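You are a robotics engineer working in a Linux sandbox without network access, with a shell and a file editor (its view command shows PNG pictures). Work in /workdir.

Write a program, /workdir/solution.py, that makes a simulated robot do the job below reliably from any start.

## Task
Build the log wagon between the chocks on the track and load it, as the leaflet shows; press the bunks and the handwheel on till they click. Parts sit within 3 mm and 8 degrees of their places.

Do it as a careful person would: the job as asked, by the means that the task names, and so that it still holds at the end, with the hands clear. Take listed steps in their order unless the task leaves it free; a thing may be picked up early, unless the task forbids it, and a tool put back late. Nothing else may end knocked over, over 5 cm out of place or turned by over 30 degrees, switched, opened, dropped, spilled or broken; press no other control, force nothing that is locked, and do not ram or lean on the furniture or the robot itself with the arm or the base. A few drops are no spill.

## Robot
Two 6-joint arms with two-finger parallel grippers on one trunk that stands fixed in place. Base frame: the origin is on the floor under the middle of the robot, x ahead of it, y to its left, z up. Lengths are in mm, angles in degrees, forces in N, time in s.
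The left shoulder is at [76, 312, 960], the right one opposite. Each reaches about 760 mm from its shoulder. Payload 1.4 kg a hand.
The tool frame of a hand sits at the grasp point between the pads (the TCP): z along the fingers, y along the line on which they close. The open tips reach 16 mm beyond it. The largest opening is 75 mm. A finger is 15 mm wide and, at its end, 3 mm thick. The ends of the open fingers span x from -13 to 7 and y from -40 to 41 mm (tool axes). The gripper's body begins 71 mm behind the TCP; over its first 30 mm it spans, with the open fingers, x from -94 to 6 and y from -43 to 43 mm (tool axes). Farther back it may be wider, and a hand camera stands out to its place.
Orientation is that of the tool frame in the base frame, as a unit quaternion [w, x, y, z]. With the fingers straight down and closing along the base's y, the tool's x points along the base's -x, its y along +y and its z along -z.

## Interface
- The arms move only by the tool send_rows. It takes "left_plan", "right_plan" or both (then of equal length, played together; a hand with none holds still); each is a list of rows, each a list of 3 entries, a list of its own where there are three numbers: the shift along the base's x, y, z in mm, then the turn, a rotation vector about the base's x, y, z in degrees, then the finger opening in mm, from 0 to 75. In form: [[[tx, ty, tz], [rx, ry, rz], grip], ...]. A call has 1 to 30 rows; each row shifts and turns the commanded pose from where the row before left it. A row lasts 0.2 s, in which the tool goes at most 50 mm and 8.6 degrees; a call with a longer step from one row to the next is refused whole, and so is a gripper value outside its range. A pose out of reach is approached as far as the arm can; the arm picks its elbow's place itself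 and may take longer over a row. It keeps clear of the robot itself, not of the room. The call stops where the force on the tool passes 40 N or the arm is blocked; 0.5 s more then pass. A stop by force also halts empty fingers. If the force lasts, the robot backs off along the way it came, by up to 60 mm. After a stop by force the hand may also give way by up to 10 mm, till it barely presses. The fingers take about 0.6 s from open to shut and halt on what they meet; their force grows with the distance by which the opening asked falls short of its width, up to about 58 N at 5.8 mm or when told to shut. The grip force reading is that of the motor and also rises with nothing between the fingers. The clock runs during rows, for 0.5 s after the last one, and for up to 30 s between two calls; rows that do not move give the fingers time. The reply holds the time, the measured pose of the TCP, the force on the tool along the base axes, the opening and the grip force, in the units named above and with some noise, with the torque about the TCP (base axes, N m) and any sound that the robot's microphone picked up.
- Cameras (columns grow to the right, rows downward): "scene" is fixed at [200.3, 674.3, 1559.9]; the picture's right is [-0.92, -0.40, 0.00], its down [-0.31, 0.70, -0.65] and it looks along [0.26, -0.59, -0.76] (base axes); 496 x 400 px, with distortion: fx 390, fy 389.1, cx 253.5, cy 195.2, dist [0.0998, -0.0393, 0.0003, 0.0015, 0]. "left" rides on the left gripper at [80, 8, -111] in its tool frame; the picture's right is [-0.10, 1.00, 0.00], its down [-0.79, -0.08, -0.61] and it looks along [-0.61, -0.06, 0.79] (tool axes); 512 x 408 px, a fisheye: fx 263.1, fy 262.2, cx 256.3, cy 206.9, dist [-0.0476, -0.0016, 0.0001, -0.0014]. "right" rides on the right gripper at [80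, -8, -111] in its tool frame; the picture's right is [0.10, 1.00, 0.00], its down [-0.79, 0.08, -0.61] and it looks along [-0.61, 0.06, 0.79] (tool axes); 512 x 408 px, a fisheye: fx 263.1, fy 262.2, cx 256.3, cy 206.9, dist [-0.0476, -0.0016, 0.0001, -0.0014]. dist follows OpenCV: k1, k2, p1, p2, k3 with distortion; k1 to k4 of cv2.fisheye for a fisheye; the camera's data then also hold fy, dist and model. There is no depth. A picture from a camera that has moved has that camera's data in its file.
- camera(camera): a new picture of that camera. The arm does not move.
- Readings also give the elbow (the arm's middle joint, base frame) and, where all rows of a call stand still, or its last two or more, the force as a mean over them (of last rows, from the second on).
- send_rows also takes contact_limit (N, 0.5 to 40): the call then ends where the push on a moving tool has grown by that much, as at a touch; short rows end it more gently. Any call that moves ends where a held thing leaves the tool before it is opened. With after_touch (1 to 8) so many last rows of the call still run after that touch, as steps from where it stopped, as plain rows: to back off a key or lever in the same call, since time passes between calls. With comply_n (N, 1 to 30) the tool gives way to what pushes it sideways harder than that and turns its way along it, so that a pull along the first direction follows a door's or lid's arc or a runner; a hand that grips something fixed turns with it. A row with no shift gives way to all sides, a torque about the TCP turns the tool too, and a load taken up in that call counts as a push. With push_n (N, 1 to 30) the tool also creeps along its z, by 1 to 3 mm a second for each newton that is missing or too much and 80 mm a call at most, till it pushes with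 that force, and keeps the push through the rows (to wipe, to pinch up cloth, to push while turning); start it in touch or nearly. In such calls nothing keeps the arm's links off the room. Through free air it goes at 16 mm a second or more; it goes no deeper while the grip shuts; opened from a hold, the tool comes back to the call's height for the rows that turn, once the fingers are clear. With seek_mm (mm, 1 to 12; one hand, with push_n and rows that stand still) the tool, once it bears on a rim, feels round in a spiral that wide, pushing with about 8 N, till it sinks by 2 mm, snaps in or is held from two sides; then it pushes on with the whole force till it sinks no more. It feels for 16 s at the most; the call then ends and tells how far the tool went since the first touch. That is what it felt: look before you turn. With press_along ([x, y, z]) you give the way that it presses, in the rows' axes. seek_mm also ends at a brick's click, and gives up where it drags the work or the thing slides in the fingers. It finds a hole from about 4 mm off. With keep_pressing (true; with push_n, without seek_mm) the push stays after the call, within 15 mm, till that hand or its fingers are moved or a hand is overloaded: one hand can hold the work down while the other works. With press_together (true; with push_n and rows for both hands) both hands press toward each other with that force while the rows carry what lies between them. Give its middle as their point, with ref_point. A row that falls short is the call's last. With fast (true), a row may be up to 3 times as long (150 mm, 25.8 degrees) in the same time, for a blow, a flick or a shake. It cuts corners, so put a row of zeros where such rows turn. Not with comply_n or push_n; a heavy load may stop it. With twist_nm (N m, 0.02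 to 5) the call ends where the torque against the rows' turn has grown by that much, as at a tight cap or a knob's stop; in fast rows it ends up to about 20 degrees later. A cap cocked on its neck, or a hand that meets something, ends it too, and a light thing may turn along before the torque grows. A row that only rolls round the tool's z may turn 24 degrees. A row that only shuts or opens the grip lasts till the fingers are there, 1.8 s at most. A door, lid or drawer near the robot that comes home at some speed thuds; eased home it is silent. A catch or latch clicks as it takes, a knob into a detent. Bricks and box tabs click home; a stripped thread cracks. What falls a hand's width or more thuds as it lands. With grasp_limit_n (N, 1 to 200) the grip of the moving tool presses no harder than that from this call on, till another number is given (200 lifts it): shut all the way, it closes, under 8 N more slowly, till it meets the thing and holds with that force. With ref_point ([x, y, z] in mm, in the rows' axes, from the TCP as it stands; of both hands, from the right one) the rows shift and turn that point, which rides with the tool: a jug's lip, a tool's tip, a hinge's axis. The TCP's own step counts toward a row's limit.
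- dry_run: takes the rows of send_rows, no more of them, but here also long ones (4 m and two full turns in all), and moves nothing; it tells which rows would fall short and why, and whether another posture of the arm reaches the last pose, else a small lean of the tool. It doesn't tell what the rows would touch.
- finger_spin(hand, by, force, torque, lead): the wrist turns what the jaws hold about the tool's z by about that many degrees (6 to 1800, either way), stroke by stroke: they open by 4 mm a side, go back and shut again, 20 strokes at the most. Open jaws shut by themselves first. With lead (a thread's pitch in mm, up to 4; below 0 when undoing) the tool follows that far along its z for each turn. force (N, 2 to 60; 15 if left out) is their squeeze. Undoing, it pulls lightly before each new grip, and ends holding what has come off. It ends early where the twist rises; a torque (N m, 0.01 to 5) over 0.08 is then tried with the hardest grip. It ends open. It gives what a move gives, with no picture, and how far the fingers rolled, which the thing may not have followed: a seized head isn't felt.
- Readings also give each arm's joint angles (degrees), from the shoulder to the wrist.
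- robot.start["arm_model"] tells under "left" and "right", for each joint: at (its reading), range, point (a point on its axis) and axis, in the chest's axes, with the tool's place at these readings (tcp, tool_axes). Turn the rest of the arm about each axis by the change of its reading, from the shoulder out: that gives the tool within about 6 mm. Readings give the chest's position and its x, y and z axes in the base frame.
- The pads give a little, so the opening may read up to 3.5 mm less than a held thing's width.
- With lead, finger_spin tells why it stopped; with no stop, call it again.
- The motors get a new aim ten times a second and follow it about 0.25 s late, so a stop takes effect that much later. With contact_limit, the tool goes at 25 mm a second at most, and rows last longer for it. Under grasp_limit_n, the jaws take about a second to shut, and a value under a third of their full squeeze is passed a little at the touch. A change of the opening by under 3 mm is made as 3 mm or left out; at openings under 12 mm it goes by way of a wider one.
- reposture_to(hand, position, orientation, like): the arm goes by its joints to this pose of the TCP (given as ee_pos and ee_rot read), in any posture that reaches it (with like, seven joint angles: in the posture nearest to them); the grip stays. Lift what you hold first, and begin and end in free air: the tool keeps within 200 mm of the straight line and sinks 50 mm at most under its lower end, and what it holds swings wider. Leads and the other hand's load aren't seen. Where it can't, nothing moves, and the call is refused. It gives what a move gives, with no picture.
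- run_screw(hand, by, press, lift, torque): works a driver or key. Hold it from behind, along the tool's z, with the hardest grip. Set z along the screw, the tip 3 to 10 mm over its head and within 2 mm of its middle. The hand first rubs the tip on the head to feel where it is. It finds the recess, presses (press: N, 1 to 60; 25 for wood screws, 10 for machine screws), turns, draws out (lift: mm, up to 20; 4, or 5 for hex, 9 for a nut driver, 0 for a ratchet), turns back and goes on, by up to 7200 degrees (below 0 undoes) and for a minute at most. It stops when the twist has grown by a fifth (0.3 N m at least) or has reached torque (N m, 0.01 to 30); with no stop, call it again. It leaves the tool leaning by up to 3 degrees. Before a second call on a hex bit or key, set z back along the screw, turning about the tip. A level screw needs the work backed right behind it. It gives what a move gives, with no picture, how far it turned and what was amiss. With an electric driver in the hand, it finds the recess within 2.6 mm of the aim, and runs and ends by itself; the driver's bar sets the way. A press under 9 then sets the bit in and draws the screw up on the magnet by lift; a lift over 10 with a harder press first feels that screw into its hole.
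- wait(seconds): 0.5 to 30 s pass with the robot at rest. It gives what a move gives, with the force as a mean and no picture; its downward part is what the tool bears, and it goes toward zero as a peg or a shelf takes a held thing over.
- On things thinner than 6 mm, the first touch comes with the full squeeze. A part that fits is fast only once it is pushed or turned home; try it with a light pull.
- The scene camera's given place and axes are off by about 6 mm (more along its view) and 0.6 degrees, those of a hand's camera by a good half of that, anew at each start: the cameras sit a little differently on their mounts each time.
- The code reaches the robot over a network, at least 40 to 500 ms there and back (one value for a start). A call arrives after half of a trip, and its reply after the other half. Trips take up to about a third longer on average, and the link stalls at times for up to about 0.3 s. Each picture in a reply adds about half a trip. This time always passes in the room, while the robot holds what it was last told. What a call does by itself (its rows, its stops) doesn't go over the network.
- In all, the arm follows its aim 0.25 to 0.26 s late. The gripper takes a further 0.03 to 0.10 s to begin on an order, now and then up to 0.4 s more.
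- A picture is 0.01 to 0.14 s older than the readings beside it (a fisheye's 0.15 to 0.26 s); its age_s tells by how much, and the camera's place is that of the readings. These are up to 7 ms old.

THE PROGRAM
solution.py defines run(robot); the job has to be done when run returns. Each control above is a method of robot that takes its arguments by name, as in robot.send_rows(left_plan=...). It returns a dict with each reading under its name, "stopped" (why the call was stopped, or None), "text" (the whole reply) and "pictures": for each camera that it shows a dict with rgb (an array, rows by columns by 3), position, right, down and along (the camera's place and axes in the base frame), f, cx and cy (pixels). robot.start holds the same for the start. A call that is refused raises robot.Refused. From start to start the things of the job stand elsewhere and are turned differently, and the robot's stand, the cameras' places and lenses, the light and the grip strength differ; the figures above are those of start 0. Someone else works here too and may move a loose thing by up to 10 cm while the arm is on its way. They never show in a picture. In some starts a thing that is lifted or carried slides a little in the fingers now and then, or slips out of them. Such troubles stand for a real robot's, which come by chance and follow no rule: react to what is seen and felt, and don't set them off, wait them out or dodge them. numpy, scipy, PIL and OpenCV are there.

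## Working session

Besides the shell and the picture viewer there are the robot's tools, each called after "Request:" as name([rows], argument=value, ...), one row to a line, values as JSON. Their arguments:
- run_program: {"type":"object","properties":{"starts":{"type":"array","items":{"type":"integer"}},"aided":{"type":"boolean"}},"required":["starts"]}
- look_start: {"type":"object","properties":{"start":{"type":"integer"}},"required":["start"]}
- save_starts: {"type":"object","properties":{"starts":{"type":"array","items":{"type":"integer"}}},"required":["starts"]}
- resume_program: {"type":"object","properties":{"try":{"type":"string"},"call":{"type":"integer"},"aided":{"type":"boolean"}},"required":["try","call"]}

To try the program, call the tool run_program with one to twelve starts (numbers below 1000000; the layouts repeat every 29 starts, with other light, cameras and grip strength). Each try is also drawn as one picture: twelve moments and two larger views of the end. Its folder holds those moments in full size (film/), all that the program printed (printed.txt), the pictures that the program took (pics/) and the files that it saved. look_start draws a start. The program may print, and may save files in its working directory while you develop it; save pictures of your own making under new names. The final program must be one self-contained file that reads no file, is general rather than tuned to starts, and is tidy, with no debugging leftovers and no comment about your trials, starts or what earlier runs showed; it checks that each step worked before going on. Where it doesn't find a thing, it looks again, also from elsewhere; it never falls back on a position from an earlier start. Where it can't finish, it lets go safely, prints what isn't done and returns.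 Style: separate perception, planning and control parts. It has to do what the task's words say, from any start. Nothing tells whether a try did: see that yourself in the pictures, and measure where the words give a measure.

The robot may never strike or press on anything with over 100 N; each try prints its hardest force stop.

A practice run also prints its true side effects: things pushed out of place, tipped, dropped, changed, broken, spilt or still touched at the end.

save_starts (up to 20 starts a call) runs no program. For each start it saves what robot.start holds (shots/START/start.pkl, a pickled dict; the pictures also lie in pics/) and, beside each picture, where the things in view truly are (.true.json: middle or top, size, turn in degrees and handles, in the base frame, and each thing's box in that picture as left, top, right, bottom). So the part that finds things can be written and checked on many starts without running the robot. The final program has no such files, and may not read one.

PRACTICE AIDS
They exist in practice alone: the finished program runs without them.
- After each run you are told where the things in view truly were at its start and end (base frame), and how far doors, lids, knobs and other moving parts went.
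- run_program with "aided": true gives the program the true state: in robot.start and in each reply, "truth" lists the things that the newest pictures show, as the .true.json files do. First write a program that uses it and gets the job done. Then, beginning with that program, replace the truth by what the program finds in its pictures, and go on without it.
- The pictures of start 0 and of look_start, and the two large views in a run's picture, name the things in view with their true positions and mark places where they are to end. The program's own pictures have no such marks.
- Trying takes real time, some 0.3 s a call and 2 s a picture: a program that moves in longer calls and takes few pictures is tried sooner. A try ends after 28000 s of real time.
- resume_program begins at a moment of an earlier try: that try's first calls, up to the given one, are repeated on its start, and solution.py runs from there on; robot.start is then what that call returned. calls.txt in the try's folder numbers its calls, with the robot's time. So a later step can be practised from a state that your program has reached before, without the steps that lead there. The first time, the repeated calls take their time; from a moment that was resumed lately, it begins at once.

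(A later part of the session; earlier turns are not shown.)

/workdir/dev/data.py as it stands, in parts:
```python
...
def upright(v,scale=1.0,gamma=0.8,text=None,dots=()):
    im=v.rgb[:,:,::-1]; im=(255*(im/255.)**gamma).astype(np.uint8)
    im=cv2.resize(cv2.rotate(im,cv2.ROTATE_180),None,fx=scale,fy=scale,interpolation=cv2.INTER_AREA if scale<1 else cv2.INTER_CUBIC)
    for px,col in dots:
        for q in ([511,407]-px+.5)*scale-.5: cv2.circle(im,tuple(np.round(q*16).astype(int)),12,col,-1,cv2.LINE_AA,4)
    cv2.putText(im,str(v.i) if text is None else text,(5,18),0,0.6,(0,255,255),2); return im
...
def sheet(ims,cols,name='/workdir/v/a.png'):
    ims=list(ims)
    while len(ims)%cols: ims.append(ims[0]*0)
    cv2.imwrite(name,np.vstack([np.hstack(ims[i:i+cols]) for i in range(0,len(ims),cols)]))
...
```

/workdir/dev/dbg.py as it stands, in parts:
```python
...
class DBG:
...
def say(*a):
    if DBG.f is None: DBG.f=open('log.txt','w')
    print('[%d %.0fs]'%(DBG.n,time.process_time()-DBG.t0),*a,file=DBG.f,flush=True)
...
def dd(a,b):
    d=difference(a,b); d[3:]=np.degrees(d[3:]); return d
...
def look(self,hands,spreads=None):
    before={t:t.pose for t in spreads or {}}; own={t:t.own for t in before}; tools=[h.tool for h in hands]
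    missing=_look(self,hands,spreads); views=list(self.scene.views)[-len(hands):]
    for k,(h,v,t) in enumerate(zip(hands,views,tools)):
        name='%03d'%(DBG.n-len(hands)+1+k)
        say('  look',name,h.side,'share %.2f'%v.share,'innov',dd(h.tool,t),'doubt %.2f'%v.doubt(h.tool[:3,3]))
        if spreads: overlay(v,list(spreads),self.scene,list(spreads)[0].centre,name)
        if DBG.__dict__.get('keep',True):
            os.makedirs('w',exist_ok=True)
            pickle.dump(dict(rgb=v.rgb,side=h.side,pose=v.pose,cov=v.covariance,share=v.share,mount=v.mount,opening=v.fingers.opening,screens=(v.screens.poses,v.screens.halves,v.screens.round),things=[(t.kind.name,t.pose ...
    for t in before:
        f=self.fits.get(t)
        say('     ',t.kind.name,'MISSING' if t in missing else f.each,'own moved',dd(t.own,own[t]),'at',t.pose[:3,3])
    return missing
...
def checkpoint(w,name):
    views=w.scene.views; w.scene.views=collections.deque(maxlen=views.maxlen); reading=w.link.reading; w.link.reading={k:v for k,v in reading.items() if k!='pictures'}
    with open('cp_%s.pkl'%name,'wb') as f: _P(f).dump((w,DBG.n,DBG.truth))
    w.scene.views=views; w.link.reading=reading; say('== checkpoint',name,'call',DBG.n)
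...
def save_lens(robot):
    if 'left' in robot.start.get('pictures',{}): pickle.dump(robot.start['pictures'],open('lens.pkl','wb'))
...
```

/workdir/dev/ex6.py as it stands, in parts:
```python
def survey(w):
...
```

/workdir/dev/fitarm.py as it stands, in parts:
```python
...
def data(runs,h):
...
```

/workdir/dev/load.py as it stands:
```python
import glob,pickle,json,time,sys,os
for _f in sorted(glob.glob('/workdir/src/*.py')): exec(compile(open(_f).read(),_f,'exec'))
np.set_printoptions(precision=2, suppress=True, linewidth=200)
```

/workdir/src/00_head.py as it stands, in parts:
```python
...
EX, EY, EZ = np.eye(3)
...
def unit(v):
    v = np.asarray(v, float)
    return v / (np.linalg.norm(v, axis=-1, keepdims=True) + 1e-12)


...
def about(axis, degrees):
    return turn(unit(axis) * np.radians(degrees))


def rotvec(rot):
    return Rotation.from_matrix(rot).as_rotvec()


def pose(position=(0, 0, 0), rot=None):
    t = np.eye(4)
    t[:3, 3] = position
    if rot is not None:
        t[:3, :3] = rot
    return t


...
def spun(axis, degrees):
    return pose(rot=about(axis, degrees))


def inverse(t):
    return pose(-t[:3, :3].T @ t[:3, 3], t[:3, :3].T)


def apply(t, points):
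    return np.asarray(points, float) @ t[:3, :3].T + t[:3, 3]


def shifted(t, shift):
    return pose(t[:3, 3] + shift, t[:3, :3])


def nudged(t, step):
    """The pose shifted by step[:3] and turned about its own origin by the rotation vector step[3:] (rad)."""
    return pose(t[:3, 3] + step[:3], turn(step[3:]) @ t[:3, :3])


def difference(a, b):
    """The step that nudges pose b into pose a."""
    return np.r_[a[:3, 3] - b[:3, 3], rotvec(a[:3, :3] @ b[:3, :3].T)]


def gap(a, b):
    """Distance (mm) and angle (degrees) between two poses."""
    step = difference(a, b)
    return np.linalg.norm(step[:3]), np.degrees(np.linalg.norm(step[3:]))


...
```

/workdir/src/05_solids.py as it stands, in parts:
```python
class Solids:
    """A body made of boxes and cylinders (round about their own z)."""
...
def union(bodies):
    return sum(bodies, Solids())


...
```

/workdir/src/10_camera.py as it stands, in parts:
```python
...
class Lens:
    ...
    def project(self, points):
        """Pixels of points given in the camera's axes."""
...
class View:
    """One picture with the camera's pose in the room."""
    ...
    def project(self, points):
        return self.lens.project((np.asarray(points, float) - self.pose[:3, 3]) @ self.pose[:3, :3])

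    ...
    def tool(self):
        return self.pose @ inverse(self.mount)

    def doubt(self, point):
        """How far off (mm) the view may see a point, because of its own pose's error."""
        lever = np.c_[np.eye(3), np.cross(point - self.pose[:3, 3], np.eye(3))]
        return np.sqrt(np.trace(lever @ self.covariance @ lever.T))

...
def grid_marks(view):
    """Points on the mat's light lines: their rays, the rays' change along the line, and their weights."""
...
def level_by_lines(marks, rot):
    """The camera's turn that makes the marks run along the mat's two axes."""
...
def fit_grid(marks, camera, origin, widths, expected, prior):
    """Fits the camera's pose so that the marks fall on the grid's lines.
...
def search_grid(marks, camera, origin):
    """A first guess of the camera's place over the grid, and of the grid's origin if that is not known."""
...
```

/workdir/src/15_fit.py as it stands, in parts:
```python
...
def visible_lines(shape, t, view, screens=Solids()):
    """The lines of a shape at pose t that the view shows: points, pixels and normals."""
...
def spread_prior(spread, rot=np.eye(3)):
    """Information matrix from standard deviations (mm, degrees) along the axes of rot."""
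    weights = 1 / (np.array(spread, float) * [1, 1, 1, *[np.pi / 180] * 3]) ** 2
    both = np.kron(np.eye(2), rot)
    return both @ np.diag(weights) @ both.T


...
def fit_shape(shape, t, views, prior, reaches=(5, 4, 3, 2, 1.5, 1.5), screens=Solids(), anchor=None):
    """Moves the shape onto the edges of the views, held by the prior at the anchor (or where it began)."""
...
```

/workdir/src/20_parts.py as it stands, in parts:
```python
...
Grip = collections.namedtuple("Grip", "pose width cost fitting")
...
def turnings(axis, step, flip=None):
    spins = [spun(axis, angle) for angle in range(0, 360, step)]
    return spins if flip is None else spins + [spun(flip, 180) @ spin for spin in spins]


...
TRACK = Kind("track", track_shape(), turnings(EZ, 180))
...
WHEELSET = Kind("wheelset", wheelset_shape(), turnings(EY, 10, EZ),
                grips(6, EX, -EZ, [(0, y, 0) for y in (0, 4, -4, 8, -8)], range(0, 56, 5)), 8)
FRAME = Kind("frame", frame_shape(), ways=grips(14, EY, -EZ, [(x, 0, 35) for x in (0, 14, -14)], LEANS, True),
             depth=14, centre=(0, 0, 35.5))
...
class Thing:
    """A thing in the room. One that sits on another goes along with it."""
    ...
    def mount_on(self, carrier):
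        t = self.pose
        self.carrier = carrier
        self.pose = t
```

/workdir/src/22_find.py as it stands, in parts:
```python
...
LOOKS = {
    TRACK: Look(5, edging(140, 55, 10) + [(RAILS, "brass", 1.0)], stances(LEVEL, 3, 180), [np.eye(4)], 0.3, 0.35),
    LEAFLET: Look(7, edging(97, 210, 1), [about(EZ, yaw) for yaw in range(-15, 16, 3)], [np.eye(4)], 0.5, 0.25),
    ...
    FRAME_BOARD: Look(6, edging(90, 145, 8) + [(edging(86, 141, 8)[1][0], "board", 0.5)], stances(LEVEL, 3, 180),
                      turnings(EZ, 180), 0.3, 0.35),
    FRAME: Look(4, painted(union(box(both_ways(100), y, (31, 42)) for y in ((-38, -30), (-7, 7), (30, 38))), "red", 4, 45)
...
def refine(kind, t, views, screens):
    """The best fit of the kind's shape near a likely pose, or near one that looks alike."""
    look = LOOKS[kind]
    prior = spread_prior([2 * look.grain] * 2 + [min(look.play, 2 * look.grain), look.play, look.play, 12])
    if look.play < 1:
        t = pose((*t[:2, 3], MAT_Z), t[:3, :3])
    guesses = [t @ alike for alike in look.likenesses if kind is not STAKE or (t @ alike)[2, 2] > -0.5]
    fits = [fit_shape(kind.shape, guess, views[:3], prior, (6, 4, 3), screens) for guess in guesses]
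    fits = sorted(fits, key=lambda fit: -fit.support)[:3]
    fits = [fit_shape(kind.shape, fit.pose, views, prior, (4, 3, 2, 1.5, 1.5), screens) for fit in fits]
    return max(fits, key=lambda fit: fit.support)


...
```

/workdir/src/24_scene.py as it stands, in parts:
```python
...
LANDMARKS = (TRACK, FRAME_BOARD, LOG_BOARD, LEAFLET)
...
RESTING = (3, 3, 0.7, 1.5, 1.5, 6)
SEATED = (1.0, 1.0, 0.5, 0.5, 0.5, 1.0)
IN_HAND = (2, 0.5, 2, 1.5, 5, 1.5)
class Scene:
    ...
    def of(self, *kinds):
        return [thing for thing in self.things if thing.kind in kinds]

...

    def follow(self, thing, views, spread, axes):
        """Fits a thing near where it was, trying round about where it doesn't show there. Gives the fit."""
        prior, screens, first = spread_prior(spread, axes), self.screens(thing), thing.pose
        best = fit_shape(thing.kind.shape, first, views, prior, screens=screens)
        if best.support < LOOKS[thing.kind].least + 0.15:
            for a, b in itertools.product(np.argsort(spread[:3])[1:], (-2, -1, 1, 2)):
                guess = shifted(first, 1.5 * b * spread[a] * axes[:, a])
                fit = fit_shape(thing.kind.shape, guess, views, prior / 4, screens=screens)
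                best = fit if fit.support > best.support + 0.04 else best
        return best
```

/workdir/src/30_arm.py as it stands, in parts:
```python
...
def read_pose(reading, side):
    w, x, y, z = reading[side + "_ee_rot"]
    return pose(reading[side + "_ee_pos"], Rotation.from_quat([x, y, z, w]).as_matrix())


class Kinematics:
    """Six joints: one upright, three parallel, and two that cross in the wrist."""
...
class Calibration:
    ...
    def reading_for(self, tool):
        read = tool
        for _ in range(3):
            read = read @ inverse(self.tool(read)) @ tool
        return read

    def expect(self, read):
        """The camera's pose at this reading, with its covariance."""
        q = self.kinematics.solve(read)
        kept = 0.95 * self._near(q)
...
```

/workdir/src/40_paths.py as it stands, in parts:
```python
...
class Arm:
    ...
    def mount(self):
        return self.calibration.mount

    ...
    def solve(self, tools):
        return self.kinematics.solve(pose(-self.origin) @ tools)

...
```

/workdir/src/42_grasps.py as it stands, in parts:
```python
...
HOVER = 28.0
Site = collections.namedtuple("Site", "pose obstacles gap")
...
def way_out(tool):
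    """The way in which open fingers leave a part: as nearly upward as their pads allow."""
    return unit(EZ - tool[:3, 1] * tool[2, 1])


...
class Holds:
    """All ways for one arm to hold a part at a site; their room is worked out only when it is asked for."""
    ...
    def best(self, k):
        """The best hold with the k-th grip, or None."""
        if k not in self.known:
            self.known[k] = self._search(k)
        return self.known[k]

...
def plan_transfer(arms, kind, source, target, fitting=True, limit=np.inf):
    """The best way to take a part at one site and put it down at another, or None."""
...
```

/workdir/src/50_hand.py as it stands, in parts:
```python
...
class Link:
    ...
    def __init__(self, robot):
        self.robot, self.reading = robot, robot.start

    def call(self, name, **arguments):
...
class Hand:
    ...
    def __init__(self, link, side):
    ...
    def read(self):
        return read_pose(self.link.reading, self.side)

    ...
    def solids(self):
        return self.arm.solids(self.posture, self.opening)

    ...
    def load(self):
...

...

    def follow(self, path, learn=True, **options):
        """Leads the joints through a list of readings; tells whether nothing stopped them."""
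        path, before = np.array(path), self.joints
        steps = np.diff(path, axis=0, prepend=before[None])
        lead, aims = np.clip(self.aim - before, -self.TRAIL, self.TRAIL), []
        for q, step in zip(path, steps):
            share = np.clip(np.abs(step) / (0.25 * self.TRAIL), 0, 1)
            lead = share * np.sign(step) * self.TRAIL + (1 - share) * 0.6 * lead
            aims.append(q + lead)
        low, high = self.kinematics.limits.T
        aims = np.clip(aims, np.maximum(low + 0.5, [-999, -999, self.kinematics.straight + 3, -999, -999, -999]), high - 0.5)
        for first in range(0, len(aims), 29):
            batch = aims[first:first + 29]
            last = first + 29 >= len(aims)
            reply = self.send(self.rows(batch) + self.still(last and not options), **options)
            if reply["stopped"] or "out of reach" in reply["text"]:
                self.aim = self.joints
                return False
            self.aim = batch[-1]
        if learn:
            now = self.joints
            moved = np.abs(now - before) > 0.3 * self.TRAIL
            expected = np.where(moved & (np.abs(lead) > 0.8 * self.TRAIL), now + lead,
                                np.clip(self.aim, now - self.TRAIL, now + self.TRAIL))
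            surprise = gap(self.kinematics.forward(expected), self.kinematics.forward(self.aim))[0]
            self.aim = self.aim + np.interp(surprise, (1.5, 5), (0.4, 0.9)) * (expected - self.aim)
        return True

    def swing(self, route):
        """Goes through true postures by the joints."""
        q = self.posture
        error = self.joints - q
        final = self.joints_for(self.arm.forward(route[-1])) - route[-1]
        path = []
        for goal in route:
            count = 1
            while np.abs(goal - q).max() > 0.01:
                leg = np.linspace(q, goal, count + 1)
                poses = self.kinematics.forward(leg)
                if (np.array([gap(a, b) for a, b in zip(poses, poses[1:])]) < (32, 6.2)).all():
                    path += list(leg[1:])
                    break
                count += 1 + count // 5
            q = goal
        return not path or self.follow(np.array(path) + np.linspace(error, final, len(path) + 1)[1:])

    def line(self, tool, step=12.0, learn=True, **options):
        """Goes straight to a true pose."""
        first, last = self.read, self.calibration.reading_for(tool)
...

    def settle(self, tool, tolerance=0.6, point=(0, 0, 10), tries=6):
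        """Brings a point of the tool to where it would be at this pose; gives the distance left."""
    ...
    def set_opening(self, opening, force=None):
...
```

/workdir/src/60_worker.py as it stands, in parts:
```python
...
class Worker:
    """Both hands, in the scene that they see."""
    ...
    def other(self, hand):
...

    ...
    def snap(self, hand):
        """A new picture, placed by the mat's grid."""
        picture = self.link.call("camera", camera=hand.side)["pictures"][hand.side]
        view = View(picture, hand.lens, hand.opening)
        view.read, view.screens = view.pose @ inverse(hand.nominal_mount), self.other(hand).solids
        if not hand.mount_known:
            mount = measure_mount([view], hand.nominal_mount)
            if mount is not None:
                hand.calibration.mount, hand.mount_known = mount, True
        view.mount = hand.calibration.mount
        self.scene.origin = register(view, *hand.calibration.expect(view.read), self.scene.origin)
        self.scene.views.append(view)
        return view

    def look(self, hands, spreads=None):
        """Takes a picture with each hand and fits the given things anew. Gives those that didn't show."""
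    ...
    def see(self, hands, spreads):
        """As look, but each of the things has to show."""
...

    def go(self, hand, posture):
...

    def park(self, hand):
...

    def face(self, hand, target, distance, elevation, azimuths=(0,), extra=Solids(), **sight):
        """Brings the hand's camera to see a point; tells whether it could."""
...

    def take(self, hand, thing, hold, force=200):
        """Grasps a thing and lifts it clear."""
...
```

```bash
cd /workdir; cat > dev/ov.py <<'E'
import sys,glob,cv2,numpy as np
d=sys.argv[1]; names=sys.argv[2:]; fs=sorted(glob.glob(d+'/o/*.jpg'))
cols=4; scale=0.8
sel=[]
for n in names:
    if n.startswith('c'): cols=int(n[1:]); continue
    if n.startswith('s'): scale=float(n[1:]); continue
    a,b=(n.split('-')+[n])[:2]; sel+=[f for f in fs if int(a)<=int(f.split('/')[-1][:-4])<=int(b)]
ims=[cv2.resize(cv2.imread(f),None,fx=scale,fy=scale,interpolation=cv2.INTER_AREA) for f in (sel or fs)]
cols=min(cols,len(ims))
while len(ims)%cols: ims.append(ims[0]*0)
cv2.imwrite('/workdir/v/a.png',np.vstack([np.hstack(ims[i:i+cols]) for i in range(0,len(ims),cols)]))
E
cut -c1-230 runs/011_start4/log.txt | tail -42; python dev/ov.py runs/011_start4 s1
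```

```text
[11 1s]   look 011 right share 0.96 innov [-0.44  0.9  -1.61 -0.04  0.02  0.42] doubt 0.34
[13 1s]   look 013 right share 0.95 innov [ 0.07 -1.65  0.97 -0.12 -0.26 -0.15] doubt 0.43
[14 2s] track [(array([423.25, 100.97, 738.95]), np.float64(0.51))]
[14 2s] leaflet [(array([658.67,  60.87, 743.07]), np.float64(0.87))]
[16 2s]   look 016 left share 0.96 innov [-0.21 -0.64  0.34 -0.55 -0.2  -0.26] doubt 0.29
[18 2s]   look 018 left share 0.97 innov [ 1.36 -0.57 -2.2  -0.27  0.15  0.29] doubt 0.33
[20 3s]   look 020 left share 0.96 innov [ 1.17  0.71  1.85 -0.33 -0.56  0.14] doubt 0.29
[22 3s]   look 022 left share 0.00 innov [-1.89  0.24 -2.31  0.17  0.43 -0.19] doubt 1.71
[24 3s]   look 024 left share 0.97 innov [ 5.52 -1.44  4.24  0.02 -1.05  0.04] doubt 0.31
[27 3s]   look 027 right share 0.92 innov [-1.24  0.35 -0.97 -0.07  0.03  0.12] doubt 0.38
[29 3s]   look 029 right share 0.95 innov [ 0.28  0.75 -0.02 -0.01 -0.03  0.04] doubt 0.33
[31 3s]   look 031 right share 0.81 innov [ 0.82 -1.34  0.03 -0.21 -0.22 -0.36] doubt 0.81
[33 3s]   look 033 right share 0.96 innov [-1.12 -0.1  -1.02 -0.14  0.07  0.09] doubt 0.33
[35 3s]   look 035 right share 0.95 innov [ 0.76 -1.07  0.44 -0.1  -0.34 -0.25] doubt 0.35
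[36 4s] frame board [(array([384.24, 358.8 , 741.37]), np.float64(0.64))]
[36 5s] log board [(array([ 378.3 , -175.21,  741.25]), np.float64(0.74))]
[36 7s] frame [(array([387.48, 398.31, 749.92]), np.float64(0.78))]
[36 8s] log [(array([ 380.47, -175.25,  764.77]), np.float64(0.8)), (array([ 436.68, -173.57,  764.65]), np.float64(0.74)), (array([ 493.01, -171.98,  764.44]), np.float64(0.71))]
[36 11s] stake [(array([295.06, 318.28, 754.05]), np.float64(0.78)), (array([368.65, 311.53, 753.73]), np.float64(0.75)), (array([331.91, 314.97, 754.21]), np.float64(0.74)), (array([259.21, 319.24, 752.17]), np.float64(0.66))]
[36 14s] coupler [(array([412.26, 308.61, 748.94]), np.float64(0.72)), (array([475.29, 282.63, 750.48]), np.float64(0.77))]
[36 15s] handwheel [(array([612.18, 329.55, 763.77]), np.float64(0.6))]
[36 17s] bunk [(array([ 257.59, -233.01,  750.1 ]), np.float64(0.76)), (array([ 299.13, -296.84,  762.01]), np.float64(0.74))]
[36 22s] wheelset [(array([277.97, -58.95, 763.36]), np.float64(0.59)), (array([ 295.95, -163.73,  768.08]), np.float64(0.58))]
[36 22s] == checkpoint survey call 36
[36 22s] 0.4987801038162719 22 [[  0.6   -0.79  -0.13 279.06]
 [ -0.77  -0.61   0.19 -60.52]
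 [ -0.23  -0.01  -0.97 773.7 ]
 [  0.     0.     0.     1.  ]] [[ -0.9   -0.     0.44 418.15]
 [  0.07   0.98   0.16 151.  ]
 [ -0.43   0.18  -0.88 790.55]
 [  0.     0.     0.     1.  ]]
[39 22s]   look 039 right share 0.90 innov [ 2.08 -0.61 -1.37 -0.25  0.23 -0.2 ] doubt 0.27
[39 22s]       wheelset [(np.float64(0.67), 205)] own moved [ 0.57 -0.04  0.66  0.    0.    0.12] at [278.55 -58.99 764.02]
[44 22s]   look 044 right share 0.87 innov [-0.77  0.45 -0.53  0.13  0.1   0.24] doubt 0.24
[44 22s]       wheelset [(np.float64(0.7), 182)] own moved [-0.19 -0.06 -0.62 -0.41 -0.32  0.23] at [278.36 -59.06 763.4 ]
[48 22s]   look 048 right share 0.90 innov [-0.18  0.05 -1.45 -0.14  0.05  0.01] doubt 0.25
[48 22s]       wheelset [(np.float64(0.7), 164)] own moved [ 0.25  0.18 -0.85 -0.08 -0.42 -0.17] at [277.65 -60.79 787.05]
[48 22s] held [[-0.    0.91 -0.41  0.05]
 [ 1.    0.    0.    0.18]
 [ 0.   -0.41 -0.91  9.74]
 [ 0.    0.    0.    1.  ]] 4.6
[48 22s] == checkpoint held call 48
```

View /workdir/v/a.png

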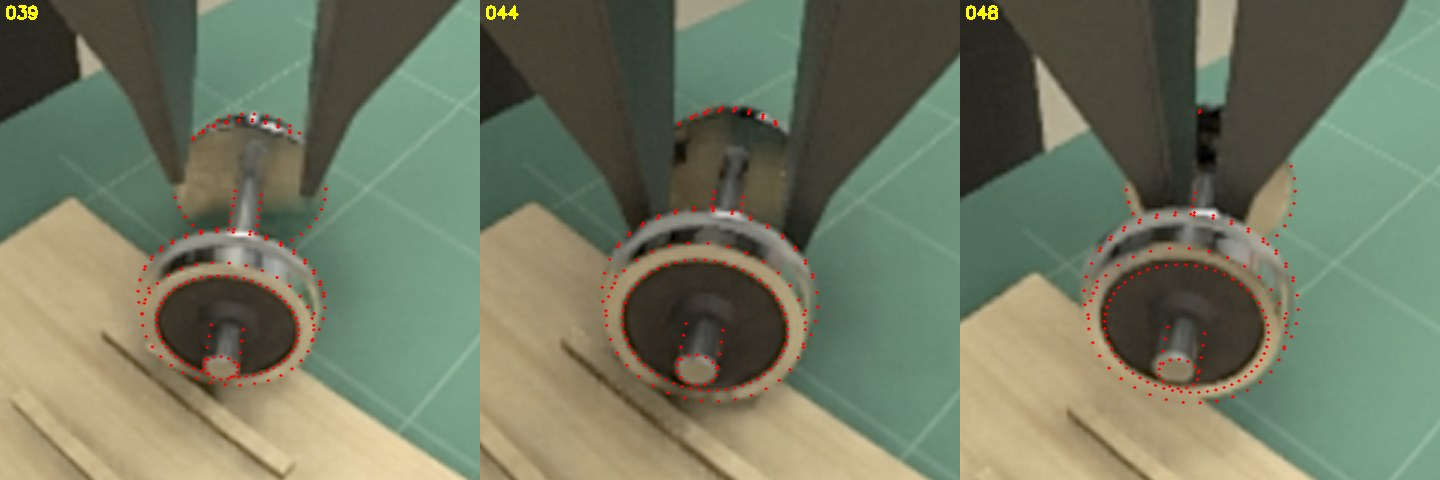

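```bash
cd /workdir; cat >> dev/data.py <<'E'
NK={k.name:k for k in list(globals().values()) if isinstance(k,Kind)}
_LENS={}
def wview(run,n,lensrun=None):
    d=pickle.load(open('%s/w/%03d.pkl'%(run,n),'rb')); lr=lensrun or run
    if lr not in _LENS: P=pickle.load(open(lr+'/lens.pkl','rb')); _LENS[lr]={s:(P[s],Lens(P[s])) for s in('left','right')}
    p,lens=_LENS[lr][d['side']]; v=View(dict(p,rgb=d['rgb']),lens,d['opening'])
    v.pose,v.covariance,v.share,v.mount,v.side,v.i=d['pose'],d['cov'],d['share'],d['mount'],d['side'],n; v.screens=Solids(*d['screens'])
    v.things=[Thing(NK[k],t) for k,t,h in d['things']]; v.held=[t for t,(k,_,h) in zip(v.things,d['things']) if h]
    return v
E
cat > /tmp/s.py <<'E'
exec(open('/workdir/dev/data.py').read())
V=[wview('runs/011_start4',n) for n in(22,24,44)]
v=V[0]; m=grid_marks(v); print(len(m[0])); px=v.lens.project(m[0])
o=np.array([423.25-435-8.9,100.97-100-5]); 
for org in (o,):
    c,i,s=fit_grid(m,v.pose,org,(4,3,2,1.5,1,.7,.5,.5),v.pose,np.linalg.inv(v.covariance)/4); print(s,difference(c,v.pose))
sheet([upright(V[0],1,dots=[(px[::3],(0,0,255))]),upright(V[1]),upright(V[2])],3)
E
python /tmp/s.py; head -8 runs/011_start4/log.txt
```

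```text
2257
0.9606881 [ 36.81   1.88 -14.95  -0.01   0.08   0.01]
[2 0s]   look 002 left share 0.95 innov [-12.03   2.04   3.58   0.3    3.04  -1.18] doubt 0.36
[4 0s]   look 004 left share 0.95 innov [ 0.49  1.36 -1.96  0.48 -0.   -0.19] doubt 0.38
[6 0s]   look 006 left share 0.97 innov [ 0.85 -1.59 -0.5  -0.31 -0.22  0.48] doubt 0.38
[9 1s]   look 009 right share 0.97 innov [-15.61  -6.44   2.39  -0.66   1.57   0.31] doubt 0.37
[11 1s]   look 011 right share 0.96 innov [-0.44  0.9  -1.61 -0.04  0.02  0.42] doubt 0.34
[13 1s]   look 013 right share 0.95 innov [ 0.07 -1.65  0.97 -0.12 -0.26 -0.15] doubt 0.43
[14 2s] track [(array([423.25, 100.97, 738.95]), np.float64(0.51))]
[14 2s] leaflet [(array([658.67,  60.87, 743.07]), np.float64(0.87))]
```

View /workdir/v/a.png

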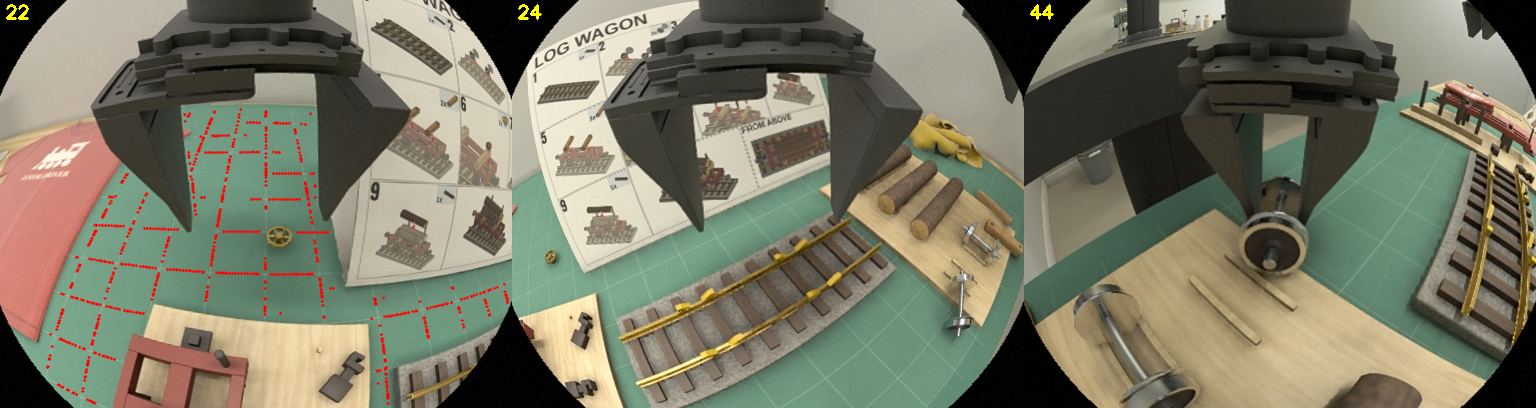

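```bash
cd /workdir; sed -n 18,25p runs/011_start4/calls.txt; ls runs/011_start4/pics | head -40 | tr '\n' ' '; cat > /tmp/s.py <<'E'
exec(open('/workdir/dev/data.py').read())
st=pickle.load(open('shots/4/start.pkl','rb')); K=Kinematics(st,'left'); p=st['pictures']['left']; L=Lens(p); nom=inverse(read_pose(st,'left'))@View(p,L,75).pose
for f in sorted(glob.glob('runs/011_start4/pics/*left.json')):
    j=json.load(open(f)); j['rgb']=p['rgb']; r=View(j,L,75).pose@inverse(nom); print(f[-14:],j.get('age_s'),r[:3,3],K.solve(r))
for n in(2,4,6,16,18,20,22,24):
    v=wview('runs/011_start4',n); print(n,v.tool[:3,3],K.solve(pose((13,0,0))@v.tool))
E
python /tmp/s.py
```

```text
18 25.9 s camera
19 28.8 s send_rows
20 29.1 s camera
21 31.6 s send_rows
22 31.9 s camera
23 35.2 s send_rows
24 35.4 s camera
25 39.4 s send_rows
000_left.json 000_left.png 000_right.json 000_right.png 000_scene.json 000_scene.png 002_left.json 002_left.png 004_left.json 004_left.png 007_left.json 007_left.png 010_right.json 010_right.png 013_right.json 013_right.png 015_right.json 015_right.png 019_left.json 019_left.png 022_left.json 022_left.png 024_left.json 024_left.png 027_left.json 027_left.png 029_left.json 029_left.png 033_right.json 033_right.png 035_right.json 035_right.png 038_right.json 038_right.png 041_right.json 041_right.png 043_right.json 043_right.png 049_right.json 049_right.png /000_left.json 0.227 [342.1 198.4 961.9] [17.32 14.83 91.85 72.78 89.81 16.84]
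/002_left.json 0.206 [393.59 201.2  903.42] [15.46 22.54 94.29 57.61 91.68 15.16]
/004_left.json 0.214 [415.85  79.79 902.39] [31.35 30.36 82.91 52.99 93.43 17.47]
/007_left.json 0.197 [444.53 336.71 908.34] [ -5.01  10.32 112.12  28.11  92.45   5.82]
/019_left.json 0.213 [339.73 356.34 882.72] [-11.21   9.   116.67  46.32  91.22   3.82]
/022_left.json 0.227 [296.34 381.09 884.25] [-20.55  -9.22 134.92  39.25  75.52 -53.57]
/024_left.json 0.227 [454.16 356.37 887.31] [-7.97 32.17 83.53 56.09 91.    2.68]
/027_left.json 0.214 [593.14 353.19 885.27] [-5.51 62.36 31.22 68.15 91.2   2.76]
/029_left.json 0.224 [420.22  86.07 886.84] [30.71 32.   83.95 50.74 90.96  4.02]
2 [378.7  204.   903.87] [15.   25.56 90.28 62.37 91.07 13.55]
4 [402.4   88.41 898.16] [30.44 33.56 78.77 58.04 93.04 15.16]
6 [428.18 332.03 899.98] [ -4.47  13.24 109.31  32.11  92.1    5.53]
16 [324.26 348.69 882.49] [-10.48  11.6  113.89  50.24  89.94   3.51]
18 [283.03 369.87 878.94] [-18.98  -5.95 133.    41.65  74.41 -52.74]
20 [439.55 351.5  886.74] [-7.73 35.32 78.91 61.22 89.78  1.92]
22 [576.23 349.77 877.19] [-5.32 72.07 13.74 80.45 90.45  1.6 ]
24 [412.33  92.19 887.03] [29.66 35.54 78.19 56.24 90.43  1.76]
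```

```bash
cd /workdir; grep -A1 "^9 left" runs/010_start4/log.txt | cut -c1-220; cat > /tmp/s.py <<'E'
exec(open('/workdir/dev/data.py').read())
st=pickle.load(open('shots/4/start.pkl','rb')); K=Kinematics(st,'left')
v0=wview('runs/011_start4',20); m=grid_marks(v0); _,org=search_grid(m,v0.pose,None); print(org)
v=wview('runs/011_start4',22); m=grid_marks(v)
c,i,s=fit_grid(m,v.pose,org,(4,3,2,1.5,1,.7,.5,.5),v.pose,np.linalg.inv(v.covariance)/4); print(s,difference(c,v.pose)*[1,1,1,57,57,57])
lev=level_by_lines(m,v.pose[:3,:3]); print(np.degrees(rotvec(lev@v.pose[:3,:3].T)))
g,_=search_grid(m,pose(v.pose[:3,3],lev),org); c,i,s=fit_grid(m,g,org,(4,3,2,1.5,1,.7,.5,.5),g,np.linalg.inv(v.covariance)/400); print(s,difference(c,v.pose)*[1,1,1,57,57,57])
print(K.solve(pose((13,0,0))@c@inverse(v.mount)))
T=wview('runs/011_start4',39).things
ims=[]
for p in(v.pose,c):
    v.pose=p; ims.append(upright(v,1.4,dots=[(visible_lines(t.kind.shape,t.pose,v)[1][::2],(0,0,255)) for t in T]))
sheet(ims,2)
E
python /tmp/s.py
```

```text
9 left spot share 0.97 innov [-2.9   0.16  0.26 -0.13 -0.   -0.02] sd [1.2  1.09 1.45 0.28 0.33 0.28] post [0.2  0.28 0.22] [-5. 52. 48. 52. 91.  2.]
   swing True (np.float64(6.902281358993622), np.float64(1.4480425919921671))
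[327.86 342.17]
0.91859984 [ 35.11  -1.86 -14.99  -0.82   4.39   0.48]
[0.24 1.65 0.72]
0.9612904 [ 35.65  -1.9  -14.91  -0.81   4.49   0.49]
[-4.96 75.77 13.74 81.32 90.22  2.53]
```

View /workdir/v/a.png

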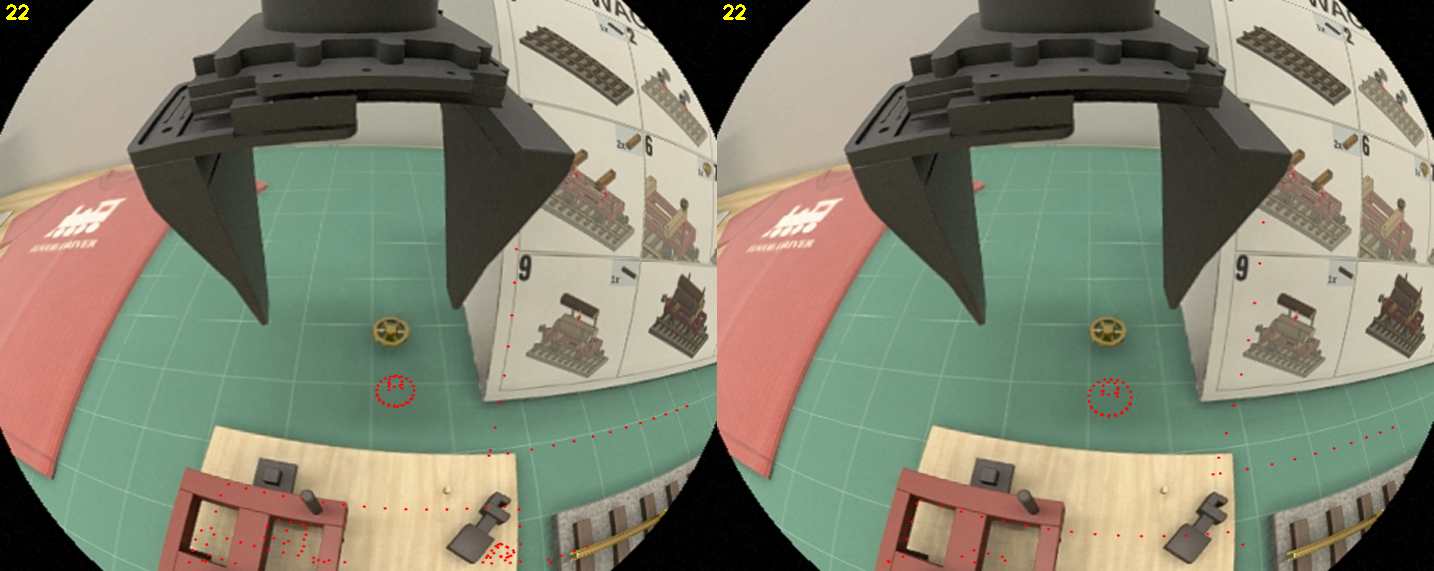

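```bash
cd /workdir; python - <<'E'
s=open('src/50_hand.py').read()
s=s.replace('''            count = 1
            while np.abs(goal - q).max() > 0.01:''','''            count = int(np.abs(goal - q).max() / 6) + 1
            while np.abs(goal - q).max() > 0.01:''')
s=s.replace('''        return not path or self.follow(''','''        if len(path) > 1:
            path.insert(-1, 0.7 * path[-1] + 0.3 * path[-2])
        return not path or self.follow(''')
open('src/50_hand.py','w').write(s)
s=open('src/60_worker.py').read()
s=s.replace('''        picture = self.link.call("camera", camera=hand.side)["pictures"][hand.side]
        view = View(picture, hand.lens, hand.opening)
        view.read, view.screens = view.pose @ inverse(hand.nominal_mount), self.other(hand).solids
''','''        for _ in range(3):
            view = View(self.link.call("camera", camera=hand.side)["pictures"][hand.side], hand.lens, hand.opening)
            view.read, view.screens = view.pose @ inverse(hand.nominal_mount), self.other(hand).solids
            if gap(view.read, hand.read)[0] < 0.6:
                break
            self.link.call("wait", seconds=0.5)
''')
s=s.replace('''        """A new picture, placed by the mat's grid."""''','''        """A new picture, taken at rest and placed by the mat's grid."""''')
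open('src/60_worker.py','w').write(s)
s=open('src/22_find.py').read()
s=s.replace('''    prior = spread_prior([2 * look.grain] * 2 + [min(look.play, 2 * look.grain), look.play, look.play, 12])''','''    prior = spread_prior([2 * look.grain] * 2 + [min(look.play, 2 * look.grain), look.play, look.play, 12])''')
s=s.replace("[np.eye(4)], 0.3, 0.35)","[np.eye(4)], 0.01, 0.35)").replace("turnings(EZ, 180), 0.3, 0.35)","turnings(EZ, 180), 0.01, 0.35)")
open('src/22_find.py','w').write(s)
s=open('src/24_scene.py').read()
a=s.index('    def follow(')
s=s[:a]+'''    def follow(self, thing, views, spread, axes):
        """The best fit of a thing near where it was, starting from there and from round about."""
        prior, screens, first = spread_prior(spread, axes), self.screens(thing), thing.pose
        loose = np.array(spread) * [1, 1, 1, *[np.pi / 180] * 3] * (np.array(spread) >= [2, 2, 2, 4, 4, 4])
        steps = [np.zeros(6)] + [np.kron(np.eye(2), axes) @ (size * step) for step in np.diag(loose) if step.any()
                                 for size in (-2.5, -1, 1, 2.5)]
        fits = [fit_shape(thing.kind.shape, nudged(first, step), views, prior, (5, 4, 3, 2), screens) for step in steps]

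        def merit(fit):
            return fit.support - 0.002 * difference(fit.pose, first) @ prior @ difference(fit.pose, first)

        fits = sorted(fits, key=merit)[-2:]
        return max((fit_shape(thing.kind.shape, fit.pose, views, prior, (3, 2, 1.5), screens) for fit in fits), key=merit)
'''
open('src/24_scene.py','w').write(s)
s=open('dev/dbg.py').read()
s=s.replace("'doubt %.2f'%v.doubt(h.tool[:3,3]))","'doubt %.2f'%v.doubt(h.tool[:3,3]),'drift %.2f'%gap(v.read,h.read)[0])")
s=s.replace("'MISSING' if t in missing else f.each","'MISSING' if t in missing else ' '.join('%.2f/%d'%e for e in f.each)")
open('dev/dbg.py','w').write(s)
E
cat > src/62_place.py <<'E'
class Builder(Worker):
    """Puts parts in their places."""

    def watch(self, hand, point, tool):
        """Brings the other hand's camera to where it sees the point while this hand works there."""
        helper = self.other(hand)
        working = union(hand.arm.solids(hand.arm.solve(shifted(tool, height * EZ)), hand.opening + 16) for height in (0, 40))
        own_sight = unit(point - apply(tool, hand.arm.mount[:3, 3]))
        return self.face(helper, point, 190, 35, range(-60, 61, 20), working, screens=working, across=own_sight)

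    def align(self, hand, carrier, place, height, eyes, tolerance, tries=4):
        """Brings the held part to a height over its place, by what the cameras see. Gives the error left."""
        part = hand.held
        for attempt in range(tries + 1):
            goal = carrier.pose @ pose(height * EZ) @ place
            if attempt:
                error = gap(part.pose, goal)
                if attempt == tries or (np.linalg.norm((part.pose - goal)[:2, 3]) < tolerance and error[1] < 1.5):
                    return error
            else:
                hand.line(goal @ inverse(part.own))
            hand.settle(goal @ inverse(part.own), 0.6 * tolerance, part.own[:3, 3])
            self.see(eyes, {part: IN_HAND} | ({} if carrier.kind in LANDMARKS else {carrier: SEATED}))

    def let_go(self, hand, opening, carrier):
        part = hand.held
        part.mount_on(carrier)
        hand.held = None
        hand.set_opening(opening, 200)
        hand.line(shifted(hand.tool, way_out(hand.tool) * HOVER), learn=False)
E
cat > dev/ex7.py <<'E'
def replan(w,hand,goal,gap_=4):
    part=hand.held; ob=w.scene.room+w.scene.solids(part)
    return Holds(hand.arm,part.kind,Site(goal,ob,gap_),[Grip(inverse(part.own),hand.opening+1.5,0,True)]).best(0)
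def transfer(w,th,carrier,place,hands,insert,helper=True,pick_gap=8,put_gap=4):
    S=w.scene; ob=S.room+S.solids(th)
    tr=plan_transfer([h.arm for h in hands],th.kind,Site(th.pose,ob,pick_gap),Site(carrier.pose@place,ob,put_gap))
    hand=[h for h in hands if h.arm is tr.arm][0]; say('TRANSFER',th.kind.name,hand.side,'cost %.2f'%tr.cost,tr.take.tool[:3,2],tr.put.tool[:3,2])
    w.park(w.other(hand)); w.take(hand,th,tr.take); say('held',hand.opening)
    hold=replan(w,hand,carrier.pose@place,put_gap) or tr.put
    place=inverse(carrier.pose)@hold.tool@th.own
    w.go(hand,hand.arm.solve(shifted(hold.tool,(th.kind.depth+16)*EZ)))
    eyes=[hand]+([w.other(hand)] if helper and w.watch(hand,(carrier.pose@place)[:3,3],hold.tool) else [])
    say('align',w.align(hand,carrier,place,th.kind.depth+3,eyes,0.5))
    insert(w,hand,carrier,place,eyes)
    say('before release',dd(inverse(carrier.pose)@th.pose,place))
    w.let_go(hand,hold.opening,carrier); w.look(eyes,{th:RESTING}|({} if carrier.kind in LANDMARKS else {carrier:SEATED})); say('RESULT',th.kind.name,dd(th.own,place),th.own[:3,3])
def lower(w,hand,carrier,place,eyes):
    th=hand.held; hand.line(carrier.pose@pose(-0.5*EZ)@place@inverse(th.own),4,learn=False); say('force',hand.force)
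    w.look(eyes,{th:IN_HAND}|({} if carrier.kind in LANDMARKS else {carrier:SEATED}))
def run(robot):
    DBG.robot=robot; save_lens(robot); w=Worker.__new__(Builder); w.__init__(robot); S=w.scene
    try:
        survey(w); checkpoint(w,'survey')
        track=S.of(TRACK)[0]
        if track.pose[1,0]>0: track.pose=track.pose@spun(EZ,180)
        for th,x in zip(S.of(WHEELSET),(-52,52)): transfer(w,th,track,pose((x,0,42)),w.hands,lower)
        checkpoint(w,'wheels')
        transfer(w,S.of(FRAME)[0],track,pose((0,0,32.5)),w.hands,lower); checkpoint(w,'frame')
    except Exception: say(traceback.format_exc())
E
sed -n '1,/^def run/p' dev/ex6.py | head -n -1 > dev/surv.py; dev/mk.sh dev/dbg.py dev/surv.py dev/ex7.py
```

```text
1917 solution.py
```

Request:
run_program(starts=[4])

```text
start 4: the program ran to its end; ended at 184 s after 127 calls; force stops 0; side effects: none; picture: runs/012_start4/film.png
truly, at the start (base frame, mm): wheelset middle [292.0, -56.0, 764.0], turned 33.0 degrees; wheelset middle [310.0, -160.0, 768.0], turned -88.0 degrees; wagon frame middle [401.0, 402.0, 785.0], turned -5.0 degrees; knuckle coupler middle [426.0, 312.0, 756.0], turned -95.0 degrees; knuckle coupler middle [490.0, 286.0, 756.0], turned -42.0 degrees; stake middle [272.0, 325.0, 783.0], turned -95.0 degrees; stake middle [309.0, 321.0, 783.0], turned -95.0 degrees; stake middle [346.0, 318.0, 783.0], turned -95.0 degrees; stake middle [383.0, 315.0, 783.0], turned -95.0 degrees; log middle [506.0, -169.0, 765.0], turned -88.0 degrees; log middle [450.0, -170.0, 765.0], turned -88.0 degrees; log middle [394.0, -172.0, 765.0], turned -88.0 degrees; log bunk middle [272.0, -230.0, 757.0], turned 98.0 degrees; log bunk middle [313.0, -292.0, 755.0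], turned 78.0 degrees; brake handwheel middle [627.0, 332.0, 748.0], turned -155.0 degrees; chocked track middle [435.0, 100.0, 758.0], turned -90.0 degrees
truly, at the end (base frame, mm): wheelset middle [438.0, 152.0, 785.0], turned 89.0 degrees; wheelset middle [310.0, -160.0, 768.0], turned -88.0 degrees; wagon frame middle [401.0, 402.0, 785.0], turned -5.0 degrees; knuckle coupler middle [426.0, 312.0, 756.0], turned -95.0 degrees; knuckle coupler middle [490.0, 286.0, 756.0], turned -42.0 degrees; stake middle [272.0, 325.0, 783.0], turned -95.0 degrees; stake middle [309.0, 321.0, 783.0], turned -95.0 degrees; stake middle [346.0, 318.0, 783.0], turned -95.0 degrees; stake middle [383.0, 315.0, 783.0], turned -95.0 degrees; log middle [506.0, -169.0, 765.0], turned -88.0 degrees; log middle [450.0, -170.0, 765.0], turned -88.0 degrees; log middle [394.0, -172.0, 765.0], turned -88.0 degrees; log bunk middle [272.0, -230.0, 757.0], turned 98.0 degrees; log bunk middle [313.0, -292.0, 755.0], turned 78.0 degrees; brake handwheel middle [627.0, 332.0, 748.0], turned -155.0 degrees; chocked track middle [435.0, 100.0, 758.0], turned -90.0 degrees
```

```bash
cd /workdir; grep -o "drift.*" runs/012_start4/log.txt | tr '\n' ' ' | sed 's/drift//g'; echo; sed -n '/checkpoint survey/,$p' runs/012_start4/log.txt | cut -c1-200 | sed 's/np.float64//g'; python dev/ov.py runs/012_start4 s0.6 c5
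```

```text
 0.57  0.38  0.40  0.28  0.72  0.25  0.52  0.44  0.41  0.38  0.25  0.75  0.58  0.70  0.46  0.25  0.94  1.01  1.16  0.52  0.83  0.35  0.81  0.95  0.78 
[55 21s] == checkpoint survey call 55
[55 21s] TRANSFER wheelset left cost 0.13 [ 0.33 -0.42 -0.85] [ 0.34  0.   -0.94]
[63 21s]   look 063 left share 0.96 innov [ 2.98  5.59 -2.77  0.74 -0.97 -0.07] doubt 0.23 drift 0.94
[63 21s]       wheelset 0.60/210 own moved [ 0.27 -0.4  -0.29  1.26  0.96 -0.14] at [277.81 -59.33 763.22]
[76 22s]   look 076 left share 0.95 innov [ 0.25  0.18  0.14 -0.06  0.   -0.  ] doubt 0.21 drift 1.01
[76 22s]       wheelset 0.65/185 own moved [-0.31  0.28  0.13  0.41  0.31 -0.27] at [277.5  -59.04 763.35]
[90 22s]   look 090 left share 0.95 innov [-0.18 -0.22 -0.93  0.24  0.07  0.08] doubt 0.22 drift 1.16
[90 22s]       wheelset 0.64/161 own moved [-1.34 -0.29  0.07  0.32 -0.12  0.9 ] at [276.93 -60.3  785.61]
[90 22s] held 4.9
[108 23s]   look 107 left share 0.92 innov [ 2.64 -0.85  3.06 -0.59 -0.61  0.11] doubt 0.21 drift 0.52
[108 23s]   look 108 right share 0.92 innov [ 1.36  0.8  -3.14 -0.28  0.01  0.31] doubt 0.37 drift 0.83
[108 23s]       wheelset 0.62/161 0.57/207 own moved [-0.2   0.32 -0.76 -0.25 -1.09 -0.76] at [420.74 149.03 797.03]
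[108 23s] align ((2.1803579374718782), (1.4620962534623836))
[109 23s] force [-1.4  0.8  3.2]
[116 24s]   look 115 left share 0.91 innov [ 0.03 -0.75  1.06  0.02 -0.1  -0.09] doubt 0.20 drift 0.35
[116 24s]   look 116 right share 0.91 innov [-0.06  0.34 -0.23 -0.01  0.02  0.07] doubt 0.32 drift 0.81
[116 24s]       wheelset 0.64/165 0.62/196 own moved [ 0.09  0.07  0.52 -0.02  0.67 -0.07] at [424.26 148.99 785.94]
[116 24s] before release [ 0.06  3.15  2.19 -0.05  0.06 -0.21]
[125 25s]   look 124 left share 0.95 innov [-0.16 -0.59 -1.21  0.01  0.01 -0.04] doubt 0.21 drift 0.95
[125 25s]   look 125 right share 0.92 innov [-0.07  0.1  -0.18 -0.01  0.04  0.03] doubt 0.31 drift 0.78
[125 25s]       wheelset 0.60/204 0.62/221 own moved [-0.1  -0.12 -0.96  2.1  -0.    0.14] at [424.13 149.12 784.91]
[125 25s] RESULT wheelset [-0.04  3.03  1.23  2.05  0.06 -0.07] [-52.04   3.03  43.23]
[125 25s] TRANSFER wheelset left cost 0.13 [ 0.33  0.01 -0.94] [ 0.34  0.   -0.94]
[127 26s] Traceback (most recent call last):
  File "solution.py", line 1914, in run
    for th,x in zip(S.of(WHEELSET),(-52,52)): transfer(w,th,track,pose((x,0,42)),w.hands,lower)
                                              ~~~~~~~~^^^^^^^^^^^^^^^^^^^^^^^^^^^^^^^^^^^^^^^^^
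  File "solution.py", line 1896, in transfer
    w.park(w.other(hand)); w.take(hand,th,tr.take); say('held',hand.opening)
                           ~~~~~~^^^^^^^^^^^^^^^^^
  File "solution.py", line 1751, in take
    self.go(hand, hand.arm.solve(tool_at(HOVER)))
    ~~~~~~~^^^^^^^^^^^^^^^^^^^^^^^^^^^^^^^^^^^^^^
  File "solution.py", line 1725, in go
    raise Trouble(f"no free way for the {hand.side} arm")
<run_path>.Trouble: no free way for the left arm
```

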